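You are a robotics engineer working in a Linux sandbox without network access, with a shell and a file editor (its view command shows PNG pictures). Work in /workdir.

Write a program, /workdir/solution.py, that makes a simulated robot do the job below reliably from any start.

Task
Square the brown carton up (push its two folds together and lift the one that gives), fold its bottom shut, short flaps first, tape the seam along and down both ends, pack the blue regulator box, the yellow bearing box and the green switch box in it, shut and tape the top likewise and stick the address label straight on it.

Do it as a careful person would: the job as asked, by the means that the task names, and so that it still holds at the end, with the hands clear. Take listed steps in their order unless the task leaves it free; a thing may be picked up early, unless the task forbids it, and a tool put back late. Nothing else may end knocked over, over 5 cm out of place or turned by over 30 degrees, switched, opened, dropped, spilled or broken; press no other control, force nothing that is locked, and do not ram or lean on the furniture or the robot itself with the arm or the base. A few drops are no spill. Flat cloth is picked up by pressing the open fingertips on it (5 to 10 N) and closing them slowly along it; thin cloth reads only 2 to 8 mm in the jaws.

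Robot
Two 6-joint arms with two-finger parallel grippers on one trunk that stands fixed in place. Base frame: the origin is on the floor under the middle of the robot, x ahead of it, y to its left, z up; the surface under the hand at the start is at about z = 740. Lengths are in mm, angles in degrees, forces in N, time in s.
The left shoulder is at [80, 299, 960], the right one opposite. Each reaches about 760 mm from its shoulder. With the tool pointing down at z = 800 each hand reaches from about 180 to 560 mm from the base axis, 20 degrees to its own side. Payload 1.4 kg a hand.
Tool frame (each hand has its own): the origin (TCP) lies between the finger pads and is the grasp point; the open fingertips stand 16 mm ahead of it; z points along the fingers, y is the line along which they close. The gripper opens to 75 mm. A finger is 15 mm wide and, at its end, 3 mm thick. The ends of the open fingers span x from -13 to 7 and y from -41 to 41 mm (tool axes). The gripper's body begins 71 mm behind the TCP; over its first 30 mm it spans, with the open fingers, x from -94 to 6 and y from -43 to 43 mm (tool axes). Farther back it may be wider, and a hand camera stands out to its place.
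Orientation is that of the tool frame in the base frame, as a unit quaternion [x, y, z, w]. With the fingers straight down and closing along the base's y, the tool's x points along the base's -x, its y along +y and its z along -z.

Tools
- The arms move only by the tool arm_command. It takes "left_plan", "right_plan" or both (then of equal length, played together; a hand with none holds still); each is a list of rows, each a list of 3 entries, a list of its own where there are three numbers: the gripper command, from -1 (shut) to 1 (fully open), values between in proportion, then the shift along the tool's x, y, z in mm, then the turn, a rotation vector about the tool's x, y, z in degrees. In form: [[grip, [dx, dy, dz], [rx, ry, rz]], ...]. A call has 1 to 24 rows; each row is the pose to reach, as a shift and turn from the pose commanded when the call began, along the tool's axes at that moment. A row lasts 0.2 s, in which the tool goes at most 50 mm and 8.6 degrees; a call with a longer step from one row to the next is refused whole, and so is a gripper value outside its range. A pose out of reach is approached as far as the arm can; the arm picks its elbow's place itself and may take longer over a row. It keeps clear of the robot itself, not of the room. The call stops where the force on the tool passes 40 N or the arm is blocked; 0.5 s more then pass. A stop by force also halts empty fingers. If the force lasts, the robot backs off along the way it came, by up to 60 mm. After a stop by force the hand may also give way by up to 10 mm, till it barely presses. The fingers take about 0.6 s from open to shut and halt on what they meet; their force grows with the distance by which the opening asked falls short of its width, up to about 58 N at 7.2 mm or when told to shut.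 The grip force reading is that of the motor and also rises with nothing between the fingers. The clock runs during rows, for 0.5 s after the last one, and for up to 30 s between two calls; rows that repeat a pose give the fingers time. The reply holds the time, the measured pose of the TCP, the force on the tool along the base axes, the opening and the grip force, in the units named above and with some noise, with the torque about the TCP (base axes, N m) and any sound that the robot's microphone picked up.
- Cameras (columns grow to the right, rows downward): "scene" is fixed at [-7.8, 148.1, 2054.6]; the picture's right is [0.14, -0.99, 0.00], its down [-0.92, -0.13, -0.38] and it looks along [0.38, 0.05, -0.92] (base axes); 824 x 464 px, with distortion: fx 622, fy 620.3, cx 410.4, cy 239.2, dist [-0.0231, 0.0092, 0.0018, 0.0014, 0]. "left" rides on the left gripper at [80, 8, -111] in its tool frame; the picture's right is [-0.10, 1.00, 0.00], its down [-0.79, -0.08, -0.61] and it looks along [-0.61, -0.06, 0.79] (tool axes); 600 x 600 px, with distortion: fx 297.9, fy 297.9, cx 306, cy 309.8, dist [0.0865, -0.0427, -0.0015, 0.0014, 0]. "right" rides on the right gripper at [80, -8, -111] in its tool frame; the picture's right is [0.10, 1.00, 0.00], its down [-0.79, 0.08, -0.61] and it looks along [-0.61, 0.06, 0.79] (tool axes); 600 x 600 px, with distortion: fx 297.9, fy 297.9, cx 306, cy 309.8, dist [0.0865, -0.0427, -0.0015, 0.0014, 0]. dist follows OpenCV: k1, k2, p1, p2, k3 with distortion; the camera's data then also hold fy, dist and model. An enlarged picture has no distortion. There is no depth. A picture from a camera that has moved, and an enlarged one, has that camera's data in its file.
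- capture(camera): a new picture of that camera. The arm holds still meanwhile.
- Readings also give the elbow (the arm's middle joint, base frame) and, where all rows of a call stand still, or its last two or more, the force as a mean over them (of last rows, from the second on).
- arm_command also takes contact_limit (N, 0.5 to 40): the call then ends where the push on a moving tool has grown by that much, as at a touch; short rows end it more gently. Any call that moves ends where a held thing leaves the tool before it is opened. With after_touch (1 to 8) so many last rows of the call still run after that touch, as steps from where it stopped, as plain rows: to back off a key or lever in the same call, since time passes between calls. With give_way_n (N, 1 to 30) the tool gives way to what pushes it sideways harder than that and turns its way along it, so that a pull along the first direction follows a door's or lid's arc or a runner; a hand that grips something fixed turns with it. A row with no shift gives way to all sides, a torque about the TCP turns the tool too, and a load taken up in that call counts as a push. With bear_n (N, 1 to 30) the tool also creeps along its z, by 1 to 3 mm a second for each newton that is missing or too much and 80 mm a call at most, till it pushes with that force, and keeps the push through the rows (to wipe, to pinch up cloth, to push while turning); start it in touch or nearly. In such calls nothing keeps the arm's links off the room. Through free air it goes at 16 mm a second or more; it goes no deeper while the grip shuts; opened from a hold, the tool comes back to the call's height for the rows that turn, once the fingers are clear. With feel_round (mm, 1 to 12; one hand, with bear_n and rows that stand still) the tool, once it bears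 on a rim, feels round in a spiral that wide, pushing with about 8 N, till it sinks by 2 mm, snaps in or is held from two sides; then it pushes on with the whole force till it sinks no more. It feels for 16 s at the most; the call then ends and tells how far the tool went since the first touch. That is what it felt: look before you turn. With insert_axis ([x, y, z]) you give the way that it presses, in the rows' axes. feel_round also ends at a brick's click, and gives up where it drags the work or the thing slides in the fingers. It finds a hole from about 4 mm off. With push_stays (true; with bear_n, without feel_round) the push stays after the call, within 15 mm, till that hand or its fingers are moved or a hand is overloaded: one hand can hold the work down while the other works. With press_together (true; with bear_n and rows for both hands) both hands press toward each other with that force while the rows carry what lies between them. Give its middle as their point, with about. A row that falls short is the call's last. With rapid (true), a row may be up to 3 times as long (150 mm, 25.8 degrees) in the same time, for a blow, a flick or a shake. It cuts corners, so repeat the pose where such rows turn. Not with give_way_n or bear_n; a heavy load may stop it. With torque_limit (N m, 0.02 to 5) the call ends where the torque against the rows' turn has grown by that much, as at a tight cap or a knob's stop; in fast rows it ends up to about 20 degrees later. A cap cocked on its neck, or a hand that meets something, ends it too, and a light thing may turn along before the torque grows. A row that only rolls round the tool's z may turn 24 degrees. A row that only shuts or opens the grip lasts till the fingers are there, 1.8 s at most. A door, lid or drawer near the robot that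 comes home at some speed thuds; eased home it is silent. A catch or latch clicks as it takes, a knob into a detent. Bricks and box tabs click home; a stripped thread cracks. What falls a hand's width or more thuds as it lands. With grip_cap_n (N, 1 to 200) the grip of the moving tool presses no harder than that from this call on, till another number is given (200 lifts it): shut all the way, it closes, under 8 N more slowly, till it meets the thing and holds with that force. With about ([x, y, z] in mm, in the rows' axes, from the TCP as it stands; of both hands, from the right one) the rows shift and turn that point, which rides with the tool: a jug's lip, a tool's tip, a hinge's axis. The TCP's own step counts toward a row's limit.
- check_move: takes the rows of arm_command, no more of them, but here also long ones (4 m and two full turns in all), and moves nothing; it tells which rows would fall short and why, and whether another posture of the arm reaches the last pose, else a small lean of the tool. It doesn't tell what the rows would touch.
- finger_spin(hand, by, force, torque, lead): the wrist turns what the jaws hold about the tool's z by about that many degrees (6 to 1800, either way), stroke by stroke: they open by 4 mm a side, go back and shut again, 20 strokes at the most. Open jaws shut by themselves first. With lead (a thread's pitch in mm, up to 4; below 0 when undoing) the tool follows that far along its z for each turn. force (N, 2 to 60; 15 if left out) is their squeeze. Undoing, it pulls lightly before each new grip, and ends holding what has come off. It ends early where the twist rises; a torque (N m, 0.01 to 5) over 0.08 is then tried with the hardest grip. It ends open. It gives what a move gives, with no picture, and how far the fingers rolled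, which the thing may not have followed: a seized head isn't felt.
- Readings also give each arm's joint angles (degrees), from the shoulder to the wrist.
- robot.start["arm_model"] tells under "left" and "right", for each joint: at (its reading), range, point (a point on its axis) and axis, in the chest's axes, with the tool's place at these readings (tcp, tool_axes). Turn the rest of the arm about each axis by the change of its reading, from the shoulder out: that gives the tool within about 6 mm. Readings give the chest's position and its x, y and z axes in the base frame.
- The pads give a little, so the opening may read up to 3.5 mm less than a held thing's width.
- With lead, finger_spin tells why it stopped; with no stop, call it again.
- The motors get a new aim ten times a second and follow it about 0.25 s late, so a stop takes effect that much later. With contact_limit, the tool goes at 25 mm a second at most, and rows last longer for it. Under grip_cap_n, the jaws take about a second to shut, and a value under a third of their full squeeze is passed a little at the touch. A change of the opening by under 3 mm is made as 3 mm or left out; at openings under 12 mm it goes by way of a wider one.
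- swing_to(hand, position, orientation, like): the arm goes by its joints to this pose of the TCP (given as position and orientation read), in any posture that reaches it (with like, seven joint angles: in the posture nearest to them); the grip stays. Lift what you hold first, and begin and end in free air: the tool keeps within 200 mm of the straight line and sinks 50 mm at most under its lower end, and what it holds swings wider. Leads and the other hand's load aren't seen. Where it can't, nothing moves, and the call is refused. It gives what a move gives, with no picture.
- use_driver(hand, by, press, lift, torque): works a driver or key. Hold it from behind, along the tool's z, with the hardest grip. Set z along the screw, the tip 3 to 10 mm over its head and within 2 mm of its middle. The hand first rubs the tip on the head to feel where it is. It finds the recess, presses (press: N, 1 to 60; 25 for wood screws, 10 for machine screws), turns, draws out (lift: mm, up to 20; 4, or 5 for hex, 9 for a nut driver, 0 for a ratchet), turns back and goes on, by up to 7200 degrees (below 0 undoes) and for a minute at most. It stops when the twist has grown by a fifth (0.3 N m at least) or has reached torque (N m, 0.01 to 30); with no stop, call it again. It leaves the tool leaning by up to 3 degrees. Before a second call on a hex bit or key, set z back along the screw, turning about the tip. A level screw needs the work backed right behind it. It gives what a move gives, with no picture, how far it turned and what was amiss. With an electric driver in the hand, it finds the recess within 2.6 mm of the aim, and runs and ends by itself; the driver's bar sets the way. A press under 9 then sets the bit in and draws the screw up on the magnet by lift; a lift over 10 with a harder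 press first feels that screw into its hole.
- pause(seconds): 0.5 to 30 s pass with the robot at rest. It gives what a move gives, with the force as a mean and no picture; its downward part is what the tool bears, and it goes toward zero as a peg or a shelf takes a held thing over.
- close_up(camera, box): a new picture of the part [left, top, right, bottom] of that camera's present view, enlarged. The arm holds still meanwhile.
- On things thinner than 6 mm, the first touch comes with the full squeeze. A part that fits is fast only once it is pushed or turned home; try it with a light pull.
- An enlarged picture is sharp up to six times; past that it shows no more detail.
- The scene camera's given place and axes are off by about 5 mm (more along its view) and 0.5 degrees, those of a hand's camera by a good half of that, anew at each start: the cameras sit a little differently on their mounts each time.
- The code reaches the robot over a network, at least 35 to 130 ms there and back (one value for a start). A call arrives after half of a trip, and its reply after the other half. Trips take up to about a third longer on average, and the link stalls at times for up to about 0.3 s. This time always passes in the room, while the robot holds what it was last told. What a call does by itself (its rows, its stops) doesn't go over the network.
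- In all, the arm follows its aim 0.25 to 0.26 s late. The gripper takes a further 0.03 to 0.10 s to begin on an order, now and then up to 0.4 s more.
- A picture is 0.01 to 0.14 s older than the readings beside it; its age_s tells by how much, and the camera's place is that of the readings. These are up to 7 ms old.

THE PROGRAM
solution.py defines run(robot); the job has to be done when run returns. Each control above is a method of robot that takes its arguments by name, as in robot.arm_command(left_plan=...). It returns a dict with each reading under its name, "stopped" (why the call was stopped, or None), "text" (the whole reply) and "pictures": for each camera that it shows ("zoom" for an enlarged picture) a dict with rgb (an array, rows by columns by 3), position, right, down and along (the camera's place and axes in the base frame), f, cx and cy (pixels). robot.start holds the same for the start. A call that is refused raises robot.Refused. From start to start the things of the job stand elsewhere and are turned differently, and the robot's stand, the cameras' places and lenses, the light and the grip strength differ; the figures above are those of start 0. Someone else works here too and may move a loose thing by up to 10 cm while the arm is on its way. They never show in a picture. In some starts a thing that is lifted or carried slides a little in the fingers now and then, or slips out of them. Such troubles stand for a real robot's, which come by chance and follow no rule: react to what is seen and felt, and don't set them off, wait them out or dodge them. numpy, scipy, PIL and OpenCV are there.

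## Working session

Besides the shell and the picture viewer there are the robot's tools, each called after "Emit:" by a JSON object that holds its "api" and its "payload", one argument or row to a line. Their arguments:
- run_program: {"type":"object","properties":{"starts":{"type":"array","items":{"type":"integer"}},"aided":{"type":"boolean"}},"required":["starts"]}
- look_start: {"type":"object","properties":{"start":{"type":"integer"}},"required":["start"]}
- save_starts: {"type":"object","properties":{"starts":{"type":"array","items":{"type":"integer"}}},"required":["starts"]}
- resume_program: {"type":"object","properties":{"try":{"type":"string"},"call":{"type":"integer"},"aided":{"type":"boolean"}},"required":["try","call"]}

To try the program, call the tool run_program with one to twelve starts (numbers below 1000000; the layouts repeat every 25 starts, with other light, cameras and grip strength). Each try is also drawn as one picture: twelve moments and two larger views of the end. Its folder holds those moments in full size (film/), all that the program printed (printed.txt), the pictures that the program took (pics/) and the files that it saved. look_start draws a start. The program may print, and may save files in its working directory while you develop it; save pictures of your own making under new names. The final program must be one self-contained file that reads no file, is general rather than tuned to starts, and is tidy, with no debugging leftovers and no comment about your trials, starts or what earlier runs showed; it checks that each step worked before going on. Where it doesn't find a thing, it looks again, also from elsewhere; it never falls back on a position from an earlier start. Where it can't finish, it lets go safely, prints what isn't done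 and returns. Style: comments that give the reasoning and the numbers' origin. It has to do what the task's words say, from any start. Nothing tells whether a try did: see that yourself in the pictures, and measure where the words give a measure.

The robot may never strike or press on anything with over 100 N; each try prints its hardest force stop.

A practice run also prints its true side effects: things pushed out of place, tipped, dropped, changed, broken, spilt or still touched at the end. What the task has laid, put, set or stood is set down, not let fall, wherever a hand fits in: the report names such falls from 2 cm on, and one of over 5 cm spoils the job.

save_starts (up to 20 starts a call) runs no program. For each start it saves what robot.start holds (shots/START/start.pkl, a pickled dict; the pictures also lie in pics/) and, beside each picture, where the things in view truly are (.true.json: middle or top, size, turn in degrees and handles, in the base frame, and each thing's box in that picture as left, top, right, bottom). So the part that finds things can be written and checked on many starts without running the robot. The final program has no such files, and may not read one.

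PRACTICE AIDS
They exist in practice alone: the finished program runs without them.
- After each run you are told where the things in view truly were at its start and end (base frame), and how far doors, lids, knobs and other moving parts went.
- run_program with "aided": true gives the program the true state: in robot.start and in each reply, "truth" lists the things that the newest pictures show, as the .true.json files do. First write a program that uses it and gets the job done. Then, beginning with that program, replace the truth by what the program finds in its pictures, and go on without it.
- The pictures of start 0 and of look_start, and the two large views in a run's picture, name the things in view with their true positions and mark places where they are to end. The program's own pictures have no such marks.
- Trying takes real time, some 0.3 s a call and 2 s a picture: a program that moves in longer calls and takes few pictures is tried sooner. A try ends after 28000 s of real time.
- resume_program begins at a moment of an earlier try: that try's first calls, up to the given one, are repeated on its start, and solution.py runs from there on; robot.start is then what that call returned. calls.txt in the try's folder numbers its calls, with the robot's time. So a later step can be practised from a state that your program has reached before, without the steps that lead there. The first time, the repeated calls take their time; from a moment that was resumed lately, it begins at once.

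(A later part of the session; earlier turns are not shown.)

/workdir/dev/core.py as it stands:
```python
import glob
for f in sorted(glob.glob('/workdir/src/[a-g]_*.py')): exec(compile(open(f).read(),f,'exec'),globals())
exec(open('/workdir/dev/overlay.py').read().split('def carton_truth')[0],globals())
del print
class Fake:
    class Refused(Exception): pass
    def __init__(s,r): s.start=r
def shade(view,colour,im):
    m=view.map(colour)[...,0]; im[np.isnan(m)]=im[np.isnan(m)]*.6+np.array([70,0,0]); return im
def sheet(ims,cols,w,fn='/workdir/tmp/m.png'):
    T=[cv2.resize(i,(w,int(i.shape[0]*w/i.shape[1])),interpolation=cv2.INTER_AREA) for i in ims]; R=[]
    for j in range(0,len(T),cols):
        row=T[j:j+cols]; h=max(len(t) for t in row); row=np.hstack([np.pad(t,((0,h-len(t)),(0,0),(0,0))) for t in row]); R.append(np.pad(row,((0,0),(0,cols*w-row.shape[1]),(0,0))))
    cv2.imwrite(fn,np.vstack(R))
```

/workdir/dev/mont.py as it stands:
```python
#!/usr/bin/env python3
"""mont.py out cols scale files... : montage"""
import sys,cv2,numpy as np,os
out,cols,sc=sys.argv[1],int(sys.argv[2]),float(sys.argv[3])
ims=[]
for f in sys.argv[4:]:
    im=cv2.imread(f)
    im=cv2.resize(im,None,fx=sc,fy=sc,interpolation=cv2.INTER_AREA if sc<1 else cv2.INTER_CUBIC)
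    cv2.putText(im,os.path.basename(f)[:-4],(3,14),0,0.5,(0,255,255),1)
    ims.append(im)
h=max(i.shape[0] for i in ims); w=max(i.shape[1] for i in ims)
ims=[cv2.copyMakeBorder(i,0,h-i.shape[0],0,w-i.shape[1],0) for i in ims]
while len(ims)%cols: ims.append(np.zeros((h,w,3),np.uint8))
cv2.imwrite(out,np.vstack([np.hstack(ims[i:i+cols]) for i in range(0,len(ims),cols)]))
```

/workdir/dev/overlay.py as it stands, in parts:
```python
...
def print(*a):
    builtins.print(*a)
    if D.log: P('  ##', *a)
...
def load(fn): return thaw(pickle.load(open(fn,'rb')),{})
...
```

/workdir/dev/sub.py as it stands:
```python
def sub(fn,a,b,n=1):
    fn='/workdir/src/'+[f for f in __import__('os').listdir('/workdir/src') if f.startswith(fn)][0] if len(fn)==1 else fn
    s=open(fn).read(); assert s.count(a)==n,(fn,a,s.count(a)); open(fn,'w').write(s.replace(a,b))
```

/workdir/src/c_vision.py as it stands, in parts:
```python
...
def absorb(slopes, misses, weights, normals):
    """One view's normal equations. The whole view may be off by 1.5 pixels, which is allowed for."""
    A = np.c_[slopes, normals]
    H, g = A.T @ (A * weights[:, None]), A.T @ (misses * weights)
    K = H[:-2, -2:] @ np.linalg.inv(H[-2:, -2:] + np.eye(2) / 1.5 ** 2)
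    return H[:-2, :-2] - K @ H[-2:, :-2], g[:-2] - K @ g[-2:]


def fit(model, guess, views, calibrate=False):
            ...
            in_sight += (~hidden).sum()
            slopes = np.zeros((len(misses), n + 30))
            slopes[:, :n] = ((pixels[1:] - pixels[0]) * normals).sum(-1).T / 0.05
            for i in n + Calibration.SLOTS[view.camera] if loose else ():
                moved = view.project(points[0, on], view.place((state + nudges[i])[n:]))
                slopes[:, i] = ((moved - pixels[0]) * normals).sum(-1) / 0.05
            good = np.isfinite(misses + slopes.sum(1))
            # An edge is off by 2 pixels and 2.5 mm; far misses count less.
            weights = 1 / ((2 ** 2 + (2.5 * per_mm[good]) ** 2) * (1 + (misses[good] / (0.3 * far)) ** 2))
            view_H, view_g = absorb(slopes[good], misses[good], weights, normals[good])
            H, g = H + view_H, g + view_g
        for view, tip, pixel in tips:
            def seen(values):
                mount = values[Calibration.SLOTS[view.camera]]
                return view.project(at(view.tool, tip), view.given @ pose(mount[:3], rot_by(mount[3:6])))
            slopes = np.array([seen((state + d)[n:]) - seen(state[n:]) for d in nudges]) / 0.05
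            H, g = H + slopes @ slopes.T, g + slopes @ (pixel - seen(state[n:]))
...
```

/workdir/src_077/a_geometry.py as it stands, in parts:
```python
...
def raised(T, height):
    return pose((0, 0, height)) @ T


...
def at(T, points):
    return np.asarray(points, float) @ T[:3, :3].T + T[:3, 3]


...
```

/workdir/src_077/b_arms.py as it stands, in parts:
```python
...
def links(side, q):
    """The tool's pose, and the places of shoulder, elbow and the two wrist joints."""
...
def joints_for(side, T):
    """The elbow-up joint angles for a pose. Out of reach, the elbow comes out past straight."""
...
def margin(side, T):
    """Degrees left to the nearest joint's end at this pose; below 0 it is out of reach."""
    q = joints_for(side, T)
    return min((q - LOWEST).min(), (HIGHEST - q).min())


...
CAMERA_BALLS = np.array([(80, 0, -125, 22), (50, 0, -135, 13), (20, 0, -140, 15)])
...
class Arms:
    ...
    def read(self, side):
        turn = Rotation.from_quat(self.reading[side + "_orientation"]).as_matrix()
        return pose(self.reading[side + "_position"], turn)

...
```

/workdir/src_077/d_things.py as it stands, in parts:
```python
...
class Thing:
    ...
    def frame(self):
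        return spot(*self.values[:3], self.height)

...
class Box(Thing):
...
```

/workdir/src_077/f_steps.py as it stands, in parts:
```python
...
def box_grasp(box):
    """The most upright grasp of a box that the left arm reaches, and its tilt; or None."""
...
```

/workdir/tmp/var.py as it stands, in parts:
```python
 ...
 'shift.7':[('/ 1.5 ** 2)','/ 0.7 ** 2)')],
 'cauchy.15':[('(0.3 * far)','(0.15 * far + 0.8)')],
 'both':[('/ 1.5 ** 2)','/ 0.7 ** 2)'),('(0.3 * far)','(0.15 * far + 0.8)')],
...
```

```bash
cd /workdir; cat > tmp/ed.py <<'EOF'
exec(open('/workdir/dev/sub.py').read())
sub('c','(0.3 * far)','(0.15 * far + 0.8)')
sub('c','/ 1.5 ** 2)','/ 0.8 ** 2)')
sub('c','may be off by 1.5 pixels,','may be off by 0.8 pixels,')
EOF
python3 tmp/ed.py; cat tmp/sag.py
```

```text
import sys
exec(open('/workdir/dev/core.py').read())
def grav(side,q):
    T,p=links(side,q); n=np.cross(Z,unit((p[0]-arm_base(side))))
    loads=[(p[1],8),(p[2],8),(at(T,(-44,0,-100)),10)]
    t=[sum(np.cross(c-p[j],-w*Z)@n for c,w in loads[min(j,2):])/1000 for j in range(3)]
    ax=np.cross(n,unit(p[3]-p[2]))*-SIGN[side]
    return np.array([0,*t,np.cross(loads[2][0]-p[3],-10*Z)@ax/1000,0])
Calibration.SLOTS={"scene":np.arange(6),"left":np.r_[6:18,30:34],"right":np.r_[18:34]}
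Calibration.SPREAD=np.r_[Calibration.SPREAD,.3,.3,2,2]
def correction(self,side,q,o=None):
    o=self.values[self.SLOTS[side][6:]] if o is None else o
    return tool_at(side,q+o[:6]+np.r_[0,o[6:],0]*grav(side,q))@inverse(tool_at(side,q))
Calibration.correction=correction
src=open('/workdir/src/c_vision.py').read(); exec(src[src.index('def fit('):src.index('def search(')].replace('30','34').replace('tips = []','tips = []; TIPS=calibrate==1').replace('SIDES if calibrate else','SIDES if TIPS else'))
run=sys.argv[1]; cal=Calibration.__new__(Calibration); cal.values=np.zeros(34); cal.certainty=np.diag(1/Calibration.SPREAD**2); cal.grey={}
if len(sys.argv)>2: cal.certainty[30:,30:]=np.eye(4)*1e8; cal.values[30:]=eval(sys.argv[2])
for f in sorted(glob.glob(f'/workdir/runs/{run}/cal*.pkl')):
    d=load(f); cal.grey=d['views'][0].calibration.grey
    for w in d['views']: w.calibration=cal
    s,v=fit(d['model'],d['model'].values,d['views'],1)
print(run,'cal',round(s,2),cal.values[30:].round(2).tolist(),np.sqrt(np.diag(np.linalg.inv(cal.certainty)))[30:].round(2).tolist())
log=open(f'/workdir/runs/{run}/log.txt').read(); seen=[]; S=[]
for m in re.finditer(r'see (\d+) \w+(?:\(lying\))?#(\d) (\w+) s=(\S+) \[(.*?)\]',log):
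    if float(m[4])<.72 or len(m[3])<2: continue
    d=load(f'/workdir/runs/{run}/v{int(m[1]):04d}.pkl'); key=np.concatenate([w.joints for w in d['views'][1:]]); mod=d['models'][int(m[2])]
    if any(len(k)==len(key) and abs(k-key).max()<8 for k in seen) or int(m[1])<110: continue
    seen.append(key)
    for w in d['views']: w.calibration=cal
    s,v=fit(mod,np.array(m[5].split(),float),d['views'],2); S.append((s,float(m[4])))
print(run,len(S),np.mean(S,0).round(3).tolist(),cal.values[30:].round(2).tolist(),np.sqrt(np.diag(np.linalg.inv(cal.certainty)))[30:].round(2).tolist(),cal.values[:3],cal.values[12:18],cal.values[24:30])
```

```bash
cd /workdir; sed -n '/\[24\]/,$p' runs/077_start2/log.txt | cut -c1-230 | tail -42; python3 dev/mont.py tmp/m.png 1 0.8 runs/077_start2/v0949.jpg runs/077_start2/v0975.jpg runs/077_start2/stop.jpg; python3 - <<'EOF'
import json,glob
for s in range(25):
    T={}
    for f in glob.glob(f'/workdir/shots/{s}/pics/*.true.json'):
        for t in json.load(open(f))['things']: T[t['name']]=t
    g=lambda n:(lambda t:f"({t['centre'][0]:.0f},{t['centre'][1]:.0f},{t['yaw']:.0f})" if t else '-')(T.get(n))
    print(s,'label',g('address label'),'gun',g('red tape gun'),'b',g('blue regulator box'),'y',g('yellow bearing box'),'g',g('green switch box'))
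EOF
```

```text
STEP 933 t=1749 [24] place [405, 190, 0] #0
    935 place:1451 l tip[340  86 894] e[ 1 -0  5] r[-0 -0 -0] F[-1  3  2] o0.0 | r tip[ 434 -211  891] e[-3 -0  3] r[0 0 0] F[-3  0  0] o0.0
  see 938 Carton#0 slr s=0.80 [422.3 -50.4  17.9  89.6  89.6  89.7  90.   90. ] (0.8s) TRUE mid[429. -57. 792.] front[512.0, -32.0, 792.0] tilt90 yaw-73 bbf=90 lbf=90 rbf=90 btf=90 ftf=90 ltf=94 rtf=94 bw=90 lw=90 rw=90
    939 place:1454 l tip[345  75 819] e[ 2 -2  6] r[-1 -0 -0] F[1 1 3] o0.0 | r tip[ 436 -200  820] e[2 1 6] r[ 0 -1  0] F[-0 -1  3] o0.0
    940 place:1455 l tip[351  55 819] e[-12  24 -17] r[6 3 1] F[-1  4  1] o0.0 | r tip[ 426 -179  815] e[ 14 -17  -2] r[-3 -2 -2] F[ 0 -4 -2] o0.0
    941 place:1456 l tip[367 309 816] e[ 7 15  0] r[ 4 -2  2] F[-2  1  2] o0.0 | r tip[369  65 818] e[ -2 -29 -16] r[-6  2 -2] F[-5 -9  0] o0.0
    942 place:1458 l tip[370 335 815] e[-1 -1  1] r[-0  0  0] F[-3 -3  0] o0.0 | r tip[370  44 810] e[-1  1 -3] r[-0  1 -0] F[ 3  3 -1] o0.0
    943 place:1459 l tip[367 345 884] e[-3 -1 -5] r[-0  1  0] F[-2 -3 -3] o0.0 | r tip[370  34 882] e[-0  0 -7] r[-0  1 -0] F[-1 -0 -3] o0.0
STEP 944 t=1770 [24] place [405, 190, 0] #1
    946 look:1075 l tip[ 287  253 1026] e[ 1  2 -3] r[0 0 1] F[ 0  1 -1] o0.0 | r tip[ 289 -251 1029] e[ 3 -1  0] r[-0  0  0] F[ 3 -1  2] o0.0
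  see 949 Carton#0 slr s=0.77 [401.6 185.7  -1.   90.9  89.8  89.8  90.   90. ] (1.1s) TRUE mid[414.  183.5 792. ] front[501.0, 182.0, 792.0] tilt90 yaw-91 in[414.0, 184.0, 748.0] -1 rbf=90 btf=90 ftf=90 ltf=94 rtf=93 bw=90 lw=90 
STEP 950 t=1780 [25] peel_label  #0
  see 953 Label#0 slr s=0.87 [729.   -2.6   0.7] (0.4s) TRUE [740.0, -10.0, 815.0] yaw-90 tilt0
    955 peel_label:1791 r tip[625  -8 874] e[ 1 -1  2] r[-1  1  0] F[-5 -3  3] o30.0
  see 958 Label#0 slr s=0.63 [730.2  -4.2   0.5] (0.5s) TRUE [740.0, -10.0, 815.0] yaw-90 tilt0
    959 peel_label:1793 r tip[651  -2 836] e[ 4  5 18] r[ 2 -2  0] F[-5 -4  5] o30.0
    960 peel_label:1793 r tip[648 -10 812] e[ 4  1 13] r[ 1 -1 -0] F[0 1 2] o30.0
    961 peel_label:1794 r tip[688  -5 826] e[0 2 9] r[ 1 -0  0] F[-8 -5  4] o30.0
    962 peel_label:1794 r tip[688  -6 813] e[-0  2  5] r[ 0  0 -0] F[ 1  1 -0] o30.0
    963 peel_label:1795 r tip[690  -5 826] e[ 3  3 17] r[ 1 -2 -0] F[-3 -1  3] o0.2
    965 peel_label:1797 r tip[556  -8 899] e[ 1  0 -3] r[-0  0  0] F[ 2  0 -2] o0.0
STEP 966 t=1806 [25] peel_label  #1
    968 peel_label:1785 r tip[ 289 -251 1027] e[ 2 -0 -2] r[-0  1 -0] F[ 2  0 -1] o0.0
    colour pale 0.28
STEP 971 t=1818 [26] stick_label  #0
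    973 stick_label:1819 r tip[360 178 951] e[-2 -2  3] r[0 0 0] F[-3 -4  1] o0.0
  see 975 Carton#0 sl s=0.77 [367.5 192.7 -19.1  90.7  89.8  89.5  90.   90. ] (0.9s) TRUE mid[377. 191. 792.] front[459.0, 162.0, 792.0] tilt90 yaw-109 in[377.0, 191.0, 748.0] -19 btf=90 ftf=90 ltf=94 rtf=93 bw=90 lw=90 rw=90
  ## stick_label: the carton has been moved
STOPPED
0 label (690,-60,-90) gun (499,-246,10) b (582,418,102) y (358,490,-133) g (677,339,87)
1 label (685,-66,-86) gun (430,-204,10) b (467,409,-72) y (567,297,8) g (505,523,108)
2 label (740,-10,-90) gun (549,-196,10) b (379,483,42) y (663,393,93) g (616,486,-111)
3 label (640,-60,-90) gun (449,-246,10) b (434,361,-102) y (611,244,71) g (613,419,91)
4 label (640,-60,-90) gun (449,-246,10) b (514,395,-141) y (368,415,-110) g (628,382,-116)
5 label (640,-60,-90) gun (449,-246,10) b (516,361,102) y (360,398,15) g (626,281,-158)
6 label (673,-89,-97) gun (447,-203,15) b (288,390,-113) y (583,482,-114) g (434,479,-179)
7 label (740,-10,-90) gun (549,-196,10) b (384,498,164) y (699,312,-110) g (715,176,-180)
8 label (740,-60,-90) gun (549,-246,10) b (488,485,-70) y (688,211,-159) g (622,488,67)
9 label (640,-60,-90) gun (449,-246,10) b (307,490,72) y (430,336,29) g (608,316,107)
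10 label (690,-10,-90) gun (499,-196,10) b (449,550,69) y (328,417,-65) g (583,416,159)
11 label (737,-72,-65) gun (505,-223,8) b (662,455,147) y (572,426,93) g (678,338,36)
12 label (725,-22,-92) gun (499,-168,21) b (617,525,84) y (675,432,85) g (410,519,2)
13 label (725,-47,-98) gun (409,-246,5) b (299,330,-7) y (342,458,-66) g (424,339,-6)
14 label (686,-78,-94) gun (420,-239,14) b (294,389,112) y (452,474,107) g (540,398,-144)
15 label (726,-35,-91) gun (472,-173,2) b (413,441,48) y (657,326,72) g (611,522,148)
16 label (740,-10,-90) gun (549,-196,10) b (698,502,-147) y (546,391,-114) g (712,397,-68)
17 label (754,-70,-79) gun - b (553,502,19) y (620,359,168) g (710,410,107)
18 label (403,-506,-119) gun (189,-545,-32) b (560,21,17) y (629,-133,-127) g (689,-35,-84)
19 label (740,0,-105) gun (486,-162,19) b (438,477,-26) y (539,416,109) g (656,438,-166)
20 label (646,-55,-98) gun (452,-246,15) b (323,453,159) y (486,378,78) g (597,474,-150)
21 label (690,40,-90) gun (499,-146,10) b (385,535,139) y (634,413,7) g (631,235,-80)
22 label (765,-57,-93) gun (536,-214,-6) b (451,342,-110) y (476,521,34) g (633,328,-16)
23 label (752,-72,-70) gun (456,-226,8) b (408,494,54) y (472,391,-160) g (538,320,-3)
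24 label (781,-52,-90) gun - b (536,518,-93) y (525,385,-171) g (692,131,57)
```

View /workdir/tmp/m.png

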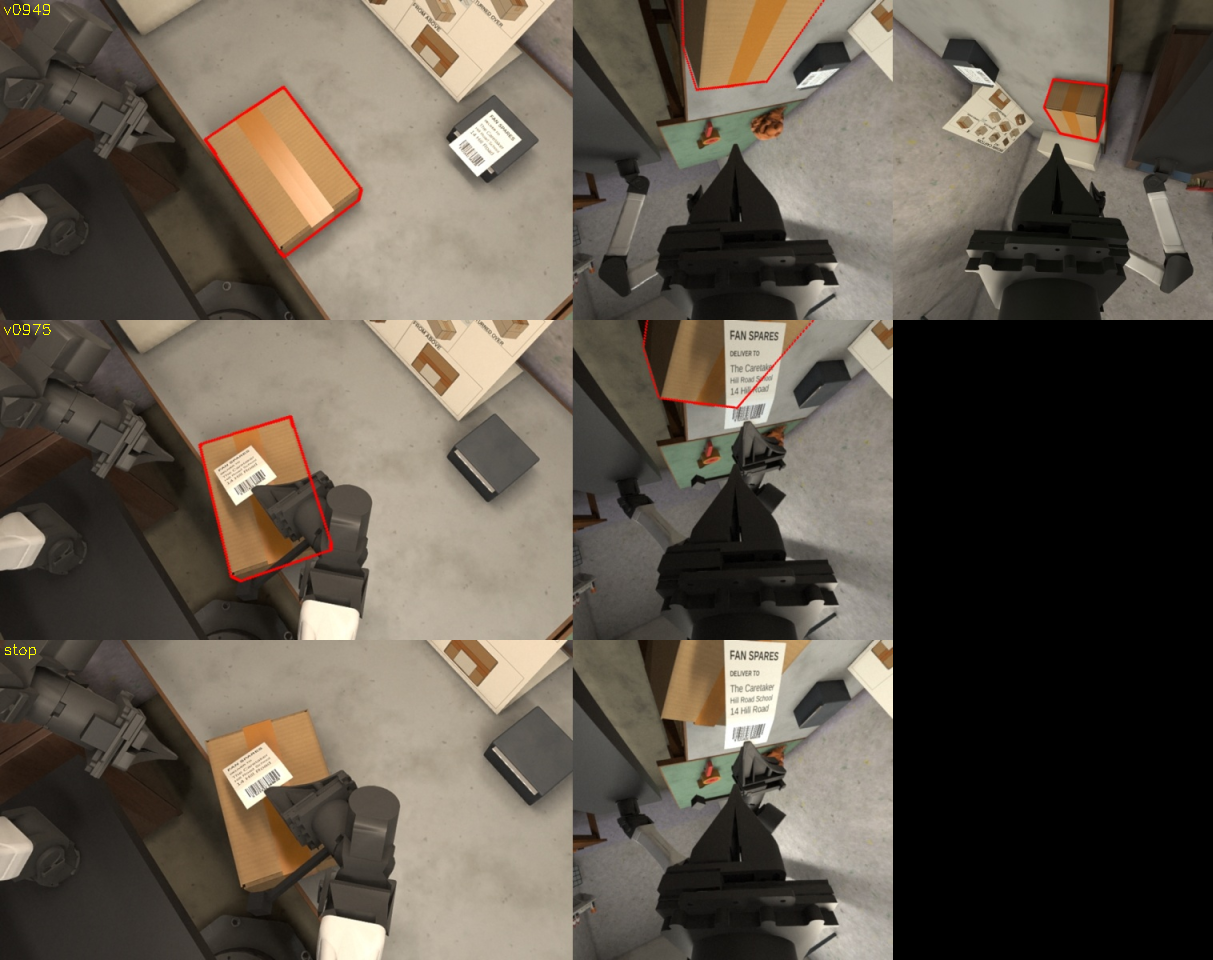

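```bash
cd /workdir; grep STEP runs/077_start2/log.txt | awk '{printf "%s %s %s %s; ", $3,$4,$5,$NF}'; echo; sed -n '/STEP 511/,$p' runs/077_start9/log.txt | cut -c1-200 | head -30
```

```text
t=1 [0] find_carton #0; t=15 [1] calibrate #0; t=63 [2] find_tools #0; t=74 [3] move_gun #0; t=98 [3] move_gun #1; t=100 [4] drag_flat #0; t=128 [4] drag_flat #1; t=139 [5] calibrate #0; t=185 [6] open_up #0; t=216 [6] open_up #1; t=224 [7] square_up #0; t=265 [7] square_up #1; t=276 [8] stand_up #0; t=305 [8] stand_up #1; t=314 [9] fold_short_flaps #0; t=343 [9] fold_short_flaps #1; t=350 [10] place #0; t=367 [10] place #1; t=379 [11] fold_long_flap #0; t=403 [11] fold_long_flap #1; t=413 [12] fold_long_flap #0; t=438 [12] fold_long_flap #1; t=447 [13] tape #0; t=466 [13] place #1; t=477 [13] move_gun #0; t=569 [13] tape #1; t=593 [13] place #1; t=604 [13] place #0; t=625 [13] place #1; t=658 [13] place #2; t=689 [13] place #3; t=700 [13] move_gun #0; t=791 [13] tape #2; t=816 [13] place #1; t=827 [14] place #0; t=846 [14] place #1; t=855 [15] tumble #0; t=875 [15] tumble #1; t=902 [15] tumble #2; t=910 [16] pack #0; t=926 [16] place #1; t=969 [17] pack #0; t=1001 [17] pack #1; t=1034 [18] pack #0; t=1070 [18] pack #1; t=1105 [19] fold_short_flaps #0; t=1144 [19] fold_short_flaps #1; t=1186 [19] fold_short_flaps #2; t=1229 [19] fold_short_flaps #3; t=1239 [20] place #0; t=1258 [20] place #1; t=1270 [21] fold_long_flap #0; t=1294 [21] fold_long_flap #1; t=1304 [22] fold_long_flap #0; t=1327 [22] fold_long_flap #1; t=1336 [23] tape #0; t=1353 [23] place #1; t=1364 [23] move_gun #0; t=1455 [23] tape #1; t=1462 [23] place #0; t=1482 [23] place #1; t=1516 [23] place #2; t=1548 [23] place #3; t=1558 [23] move_gun #0; t=1647 [23] tape #2; t=1654 [23] move_gun #0; t=1743 [23] tape #3; t=1749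 [24] place #0; t=1770 [24] place #1; t=1780 [25] peel_label #0; t=1806 [25] peel_label #1; t=1818 [26] stick_label #0; 
STEP 511 t=932 [18] pack [35, 5] #0
    512 look:1075 l tip[ 289  252 1030] e[2 1 1] r[ 0 -0  0] F[-0 -3  0] o58.9
  see 515 Carton#0 slr s=0.91 [398.6  97.5  -1.1  90.4  -0.1   0.6   0.3  -5.3] (0.8s) TRUE mid[389.5  98.  792. ] front[303.0, 99.0, 792.0] tilt90 yaw89 in[389.0, 98.0, 748.0] -1 bbf=90 fbf=90 rbf=90
  see 516 Box#0 s s=0.88 [618.2 317.5 -73.3] (0.3s) TRUE [608.0, 316.0, 757.0] yaw107 tilt0
    518 grip:1195 l tip[614 320 793] e[-4  0 -2] r[-1  1 -0] F[-4 -1  0] o74.7
  see 520 Box#0 sl s=0.43 [604.1 313.1 -69.5] (0.8s) TRUE [608.0, 316.0, 757.0] yaw107 tilt0
    521 grip:1199 l tip[650 323 798] e[43  8 49] r[  1 -11   0] F[-2  0  7] o75.0
    522 grip:1199 l tip[620 320 770] e[55 13 73] r[  0 -12   1] F[-4  4 18] o74.4
    523 grip:1200 l tip[580 310 744] e[17  4 49] r[-2 -4  1] F[-7  3 16] o34.1
    524 pack:1751 l tip[606 315 800] e[1 0 4] r[-0 -0  0] F[-9 -0 -0] o34.1
    526 put_box_down:1736 l tip[372 339 793] e[ 0  0 -3] r[-0  0  1] F[ 4  1 -1] o33.5
    527 put_box_down:1737 l tip[375 339 751] e[3 0 5] r[ 0 -1  0] F[-0  1  5] o33.5
    528 let_go:1101 l tip[374 339 749] e[2 0 3] r[ 0 -0  0] F[-0  0  1] o75.0
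    529 put_box_down:1739 l tip[370 338 801] e[-2 -0 -4] r[-0  1  0] F[-0 -0 -2] o75.0
STEP 530 t=971 [18] pack [35, 5] #1
    531 look:1075 l tip[ 290  251 1030] e[3 1 1] r[ 1 -0  0] F[2 1 3] o75.0
  see 534 Carton#0 slr s=0.90 [398.5  97.5  -1.1  90.3  -0.    0.6   0.4  -5.7] (0.8s) TRUE mid[389.5  98.  792. ] front[303.0, 99.0, 792.0] tilt90 yaw89 bbf=90 fbf=90 rbf=90 bw=90 lw=90 rw=90
  see 535 Box#0 s s=0.59 [ 362.3  348.6 -149.6] (0.4s) TRUE [351.0, 340.0, 760.0] yaw2 tilt90
    537 grip:1195 l tip[363 350 796] e[-2 -0  2] r[-0 -0 -0] F[-2  0  2] o75.0
  see 539 Box#0 sl s=0.66 [ 363.8  343.2 -178.1] (0.4s) TRUE [351.0, 340.0, 760.0] yaw2 tilt90
  ## pack: the green switch box has been moved
STOPPED
```

```bash
cd /workdir; cat > tmp/t.py <<'EOF'
exec(open('/workdir/dev/core.py').read())
b=Box("green switch box",(70,40,34)); b.values=np.array([618.2,317.5,-73.3]); g,t=box_grasp(b); print(t,g.round(2))
for v in ((618.2,317.5,-73.3),(604.1,313.1,-69.5)):
    b.values=np.array(v)
    for up in (50,25,0): T=raised(b.frame@g,up); print(joints_for('left',T),margin('left',T),at(T,CAMERA_BALLS[0,:3]),links('left',joints_for('left',T))[1].round().tolist())
d=load('/workdir/runs/077_start9/v0520.pkl'); print(d['views'][1].joints, d['views'][1].calibration.values[12:18])
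EOF
python3 tmp/t.py; sed -n 520,524p runs/077_start9/calls.txt | cut -c1-300; python3 dev/again.py -c -f 077_start9/v0520 077_start9/v0535 077_start9/v0539
```

```text
5 [[ 1.  -0.   0.1  0. ]
 [-0.  -1.   0.1  0. ]
 [ 0.1 -0.1 -1.   5. ]
 [ 0.   0.   0.   1. ]]
[-7.5 73.5 27.7 73.1 85.9 99.2] 5.8975230562839975 [627.  248.3 943. ] [[80.0, 303.0, 960.0], [331.0, 336.0, 1035.0], [581.0, 369.0, 1047.0], [588.0, 370.0, 973.0]]
[-7.5 73.6 33.2 67.5 85.9 99.2] 11.449974013618181 [627.  248.3 918. ] [[80.0, 303.0, 960.0], [331.0, 336.0, 1035.0], [581.0, 369.0, 1022.0], [588.0, 370.0, 948.0]]
[-7.5 74.9 36.2 63.2 85.9 99.2] 14.403103089366951 [627.  248.3 893. ] [[80.0, 303.0, 960.0], [333.0, 336.0, 1029.0], [581.0, 369.0, 997.0], [588.0, 370.0, 923.0]]
[ -7.   63.5  47.4  63.1  86.3 103.4] 14.566776979620286 [617.5 244.6 943. ] [[80.0, 302.0, 960.0], [314.0, 331.0, 1078.0], [563.0, 362.0, 1046.0], [570.0, 363.0, 973.0]]
[ -7.   65.   50.2  58.8  86.3 103.4] 14.566776979620286 [617.5 244.6 918. ] [[80.0, 302.0, 960.0], [317.0, 332.0, 1071.0], [563.0, 362.0, 1021.0], [570.0, 363.0, 948.0]]
[ -7.   67.1  51.9  55.   86.3 103.4] 14.566776979620286 [617.5 244.6 893. ] [[80.0, 302.0, 960.0], [321.0, 332.0, 1063.0], [563.0, 362.0, 996.0], [570.0, 363.0, 923.0]]
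[-7.9 76.7 22.7 79.9 84.5 97.7] [ 0.1 -1.3  1.4 -3.7  0.8  1.1]
520 949.1 s capture
521 951.1 s arm_command
522 952.5 s arm_command
523 956.1 s arm_command
524 957.6 s arm_command
s/077_start9/v0520.pkl Box 0 0.45 [603.9 312.7 -70.1] 0.5s
s/077_start9/v0535.pkl Box 0 0.53 [ 362.3  340.2 -179.1] 0.2s
s/077_start9/v0539.pkl Box 0 0.62 [ 362.9  340.5 -172.5] 0.2s
```

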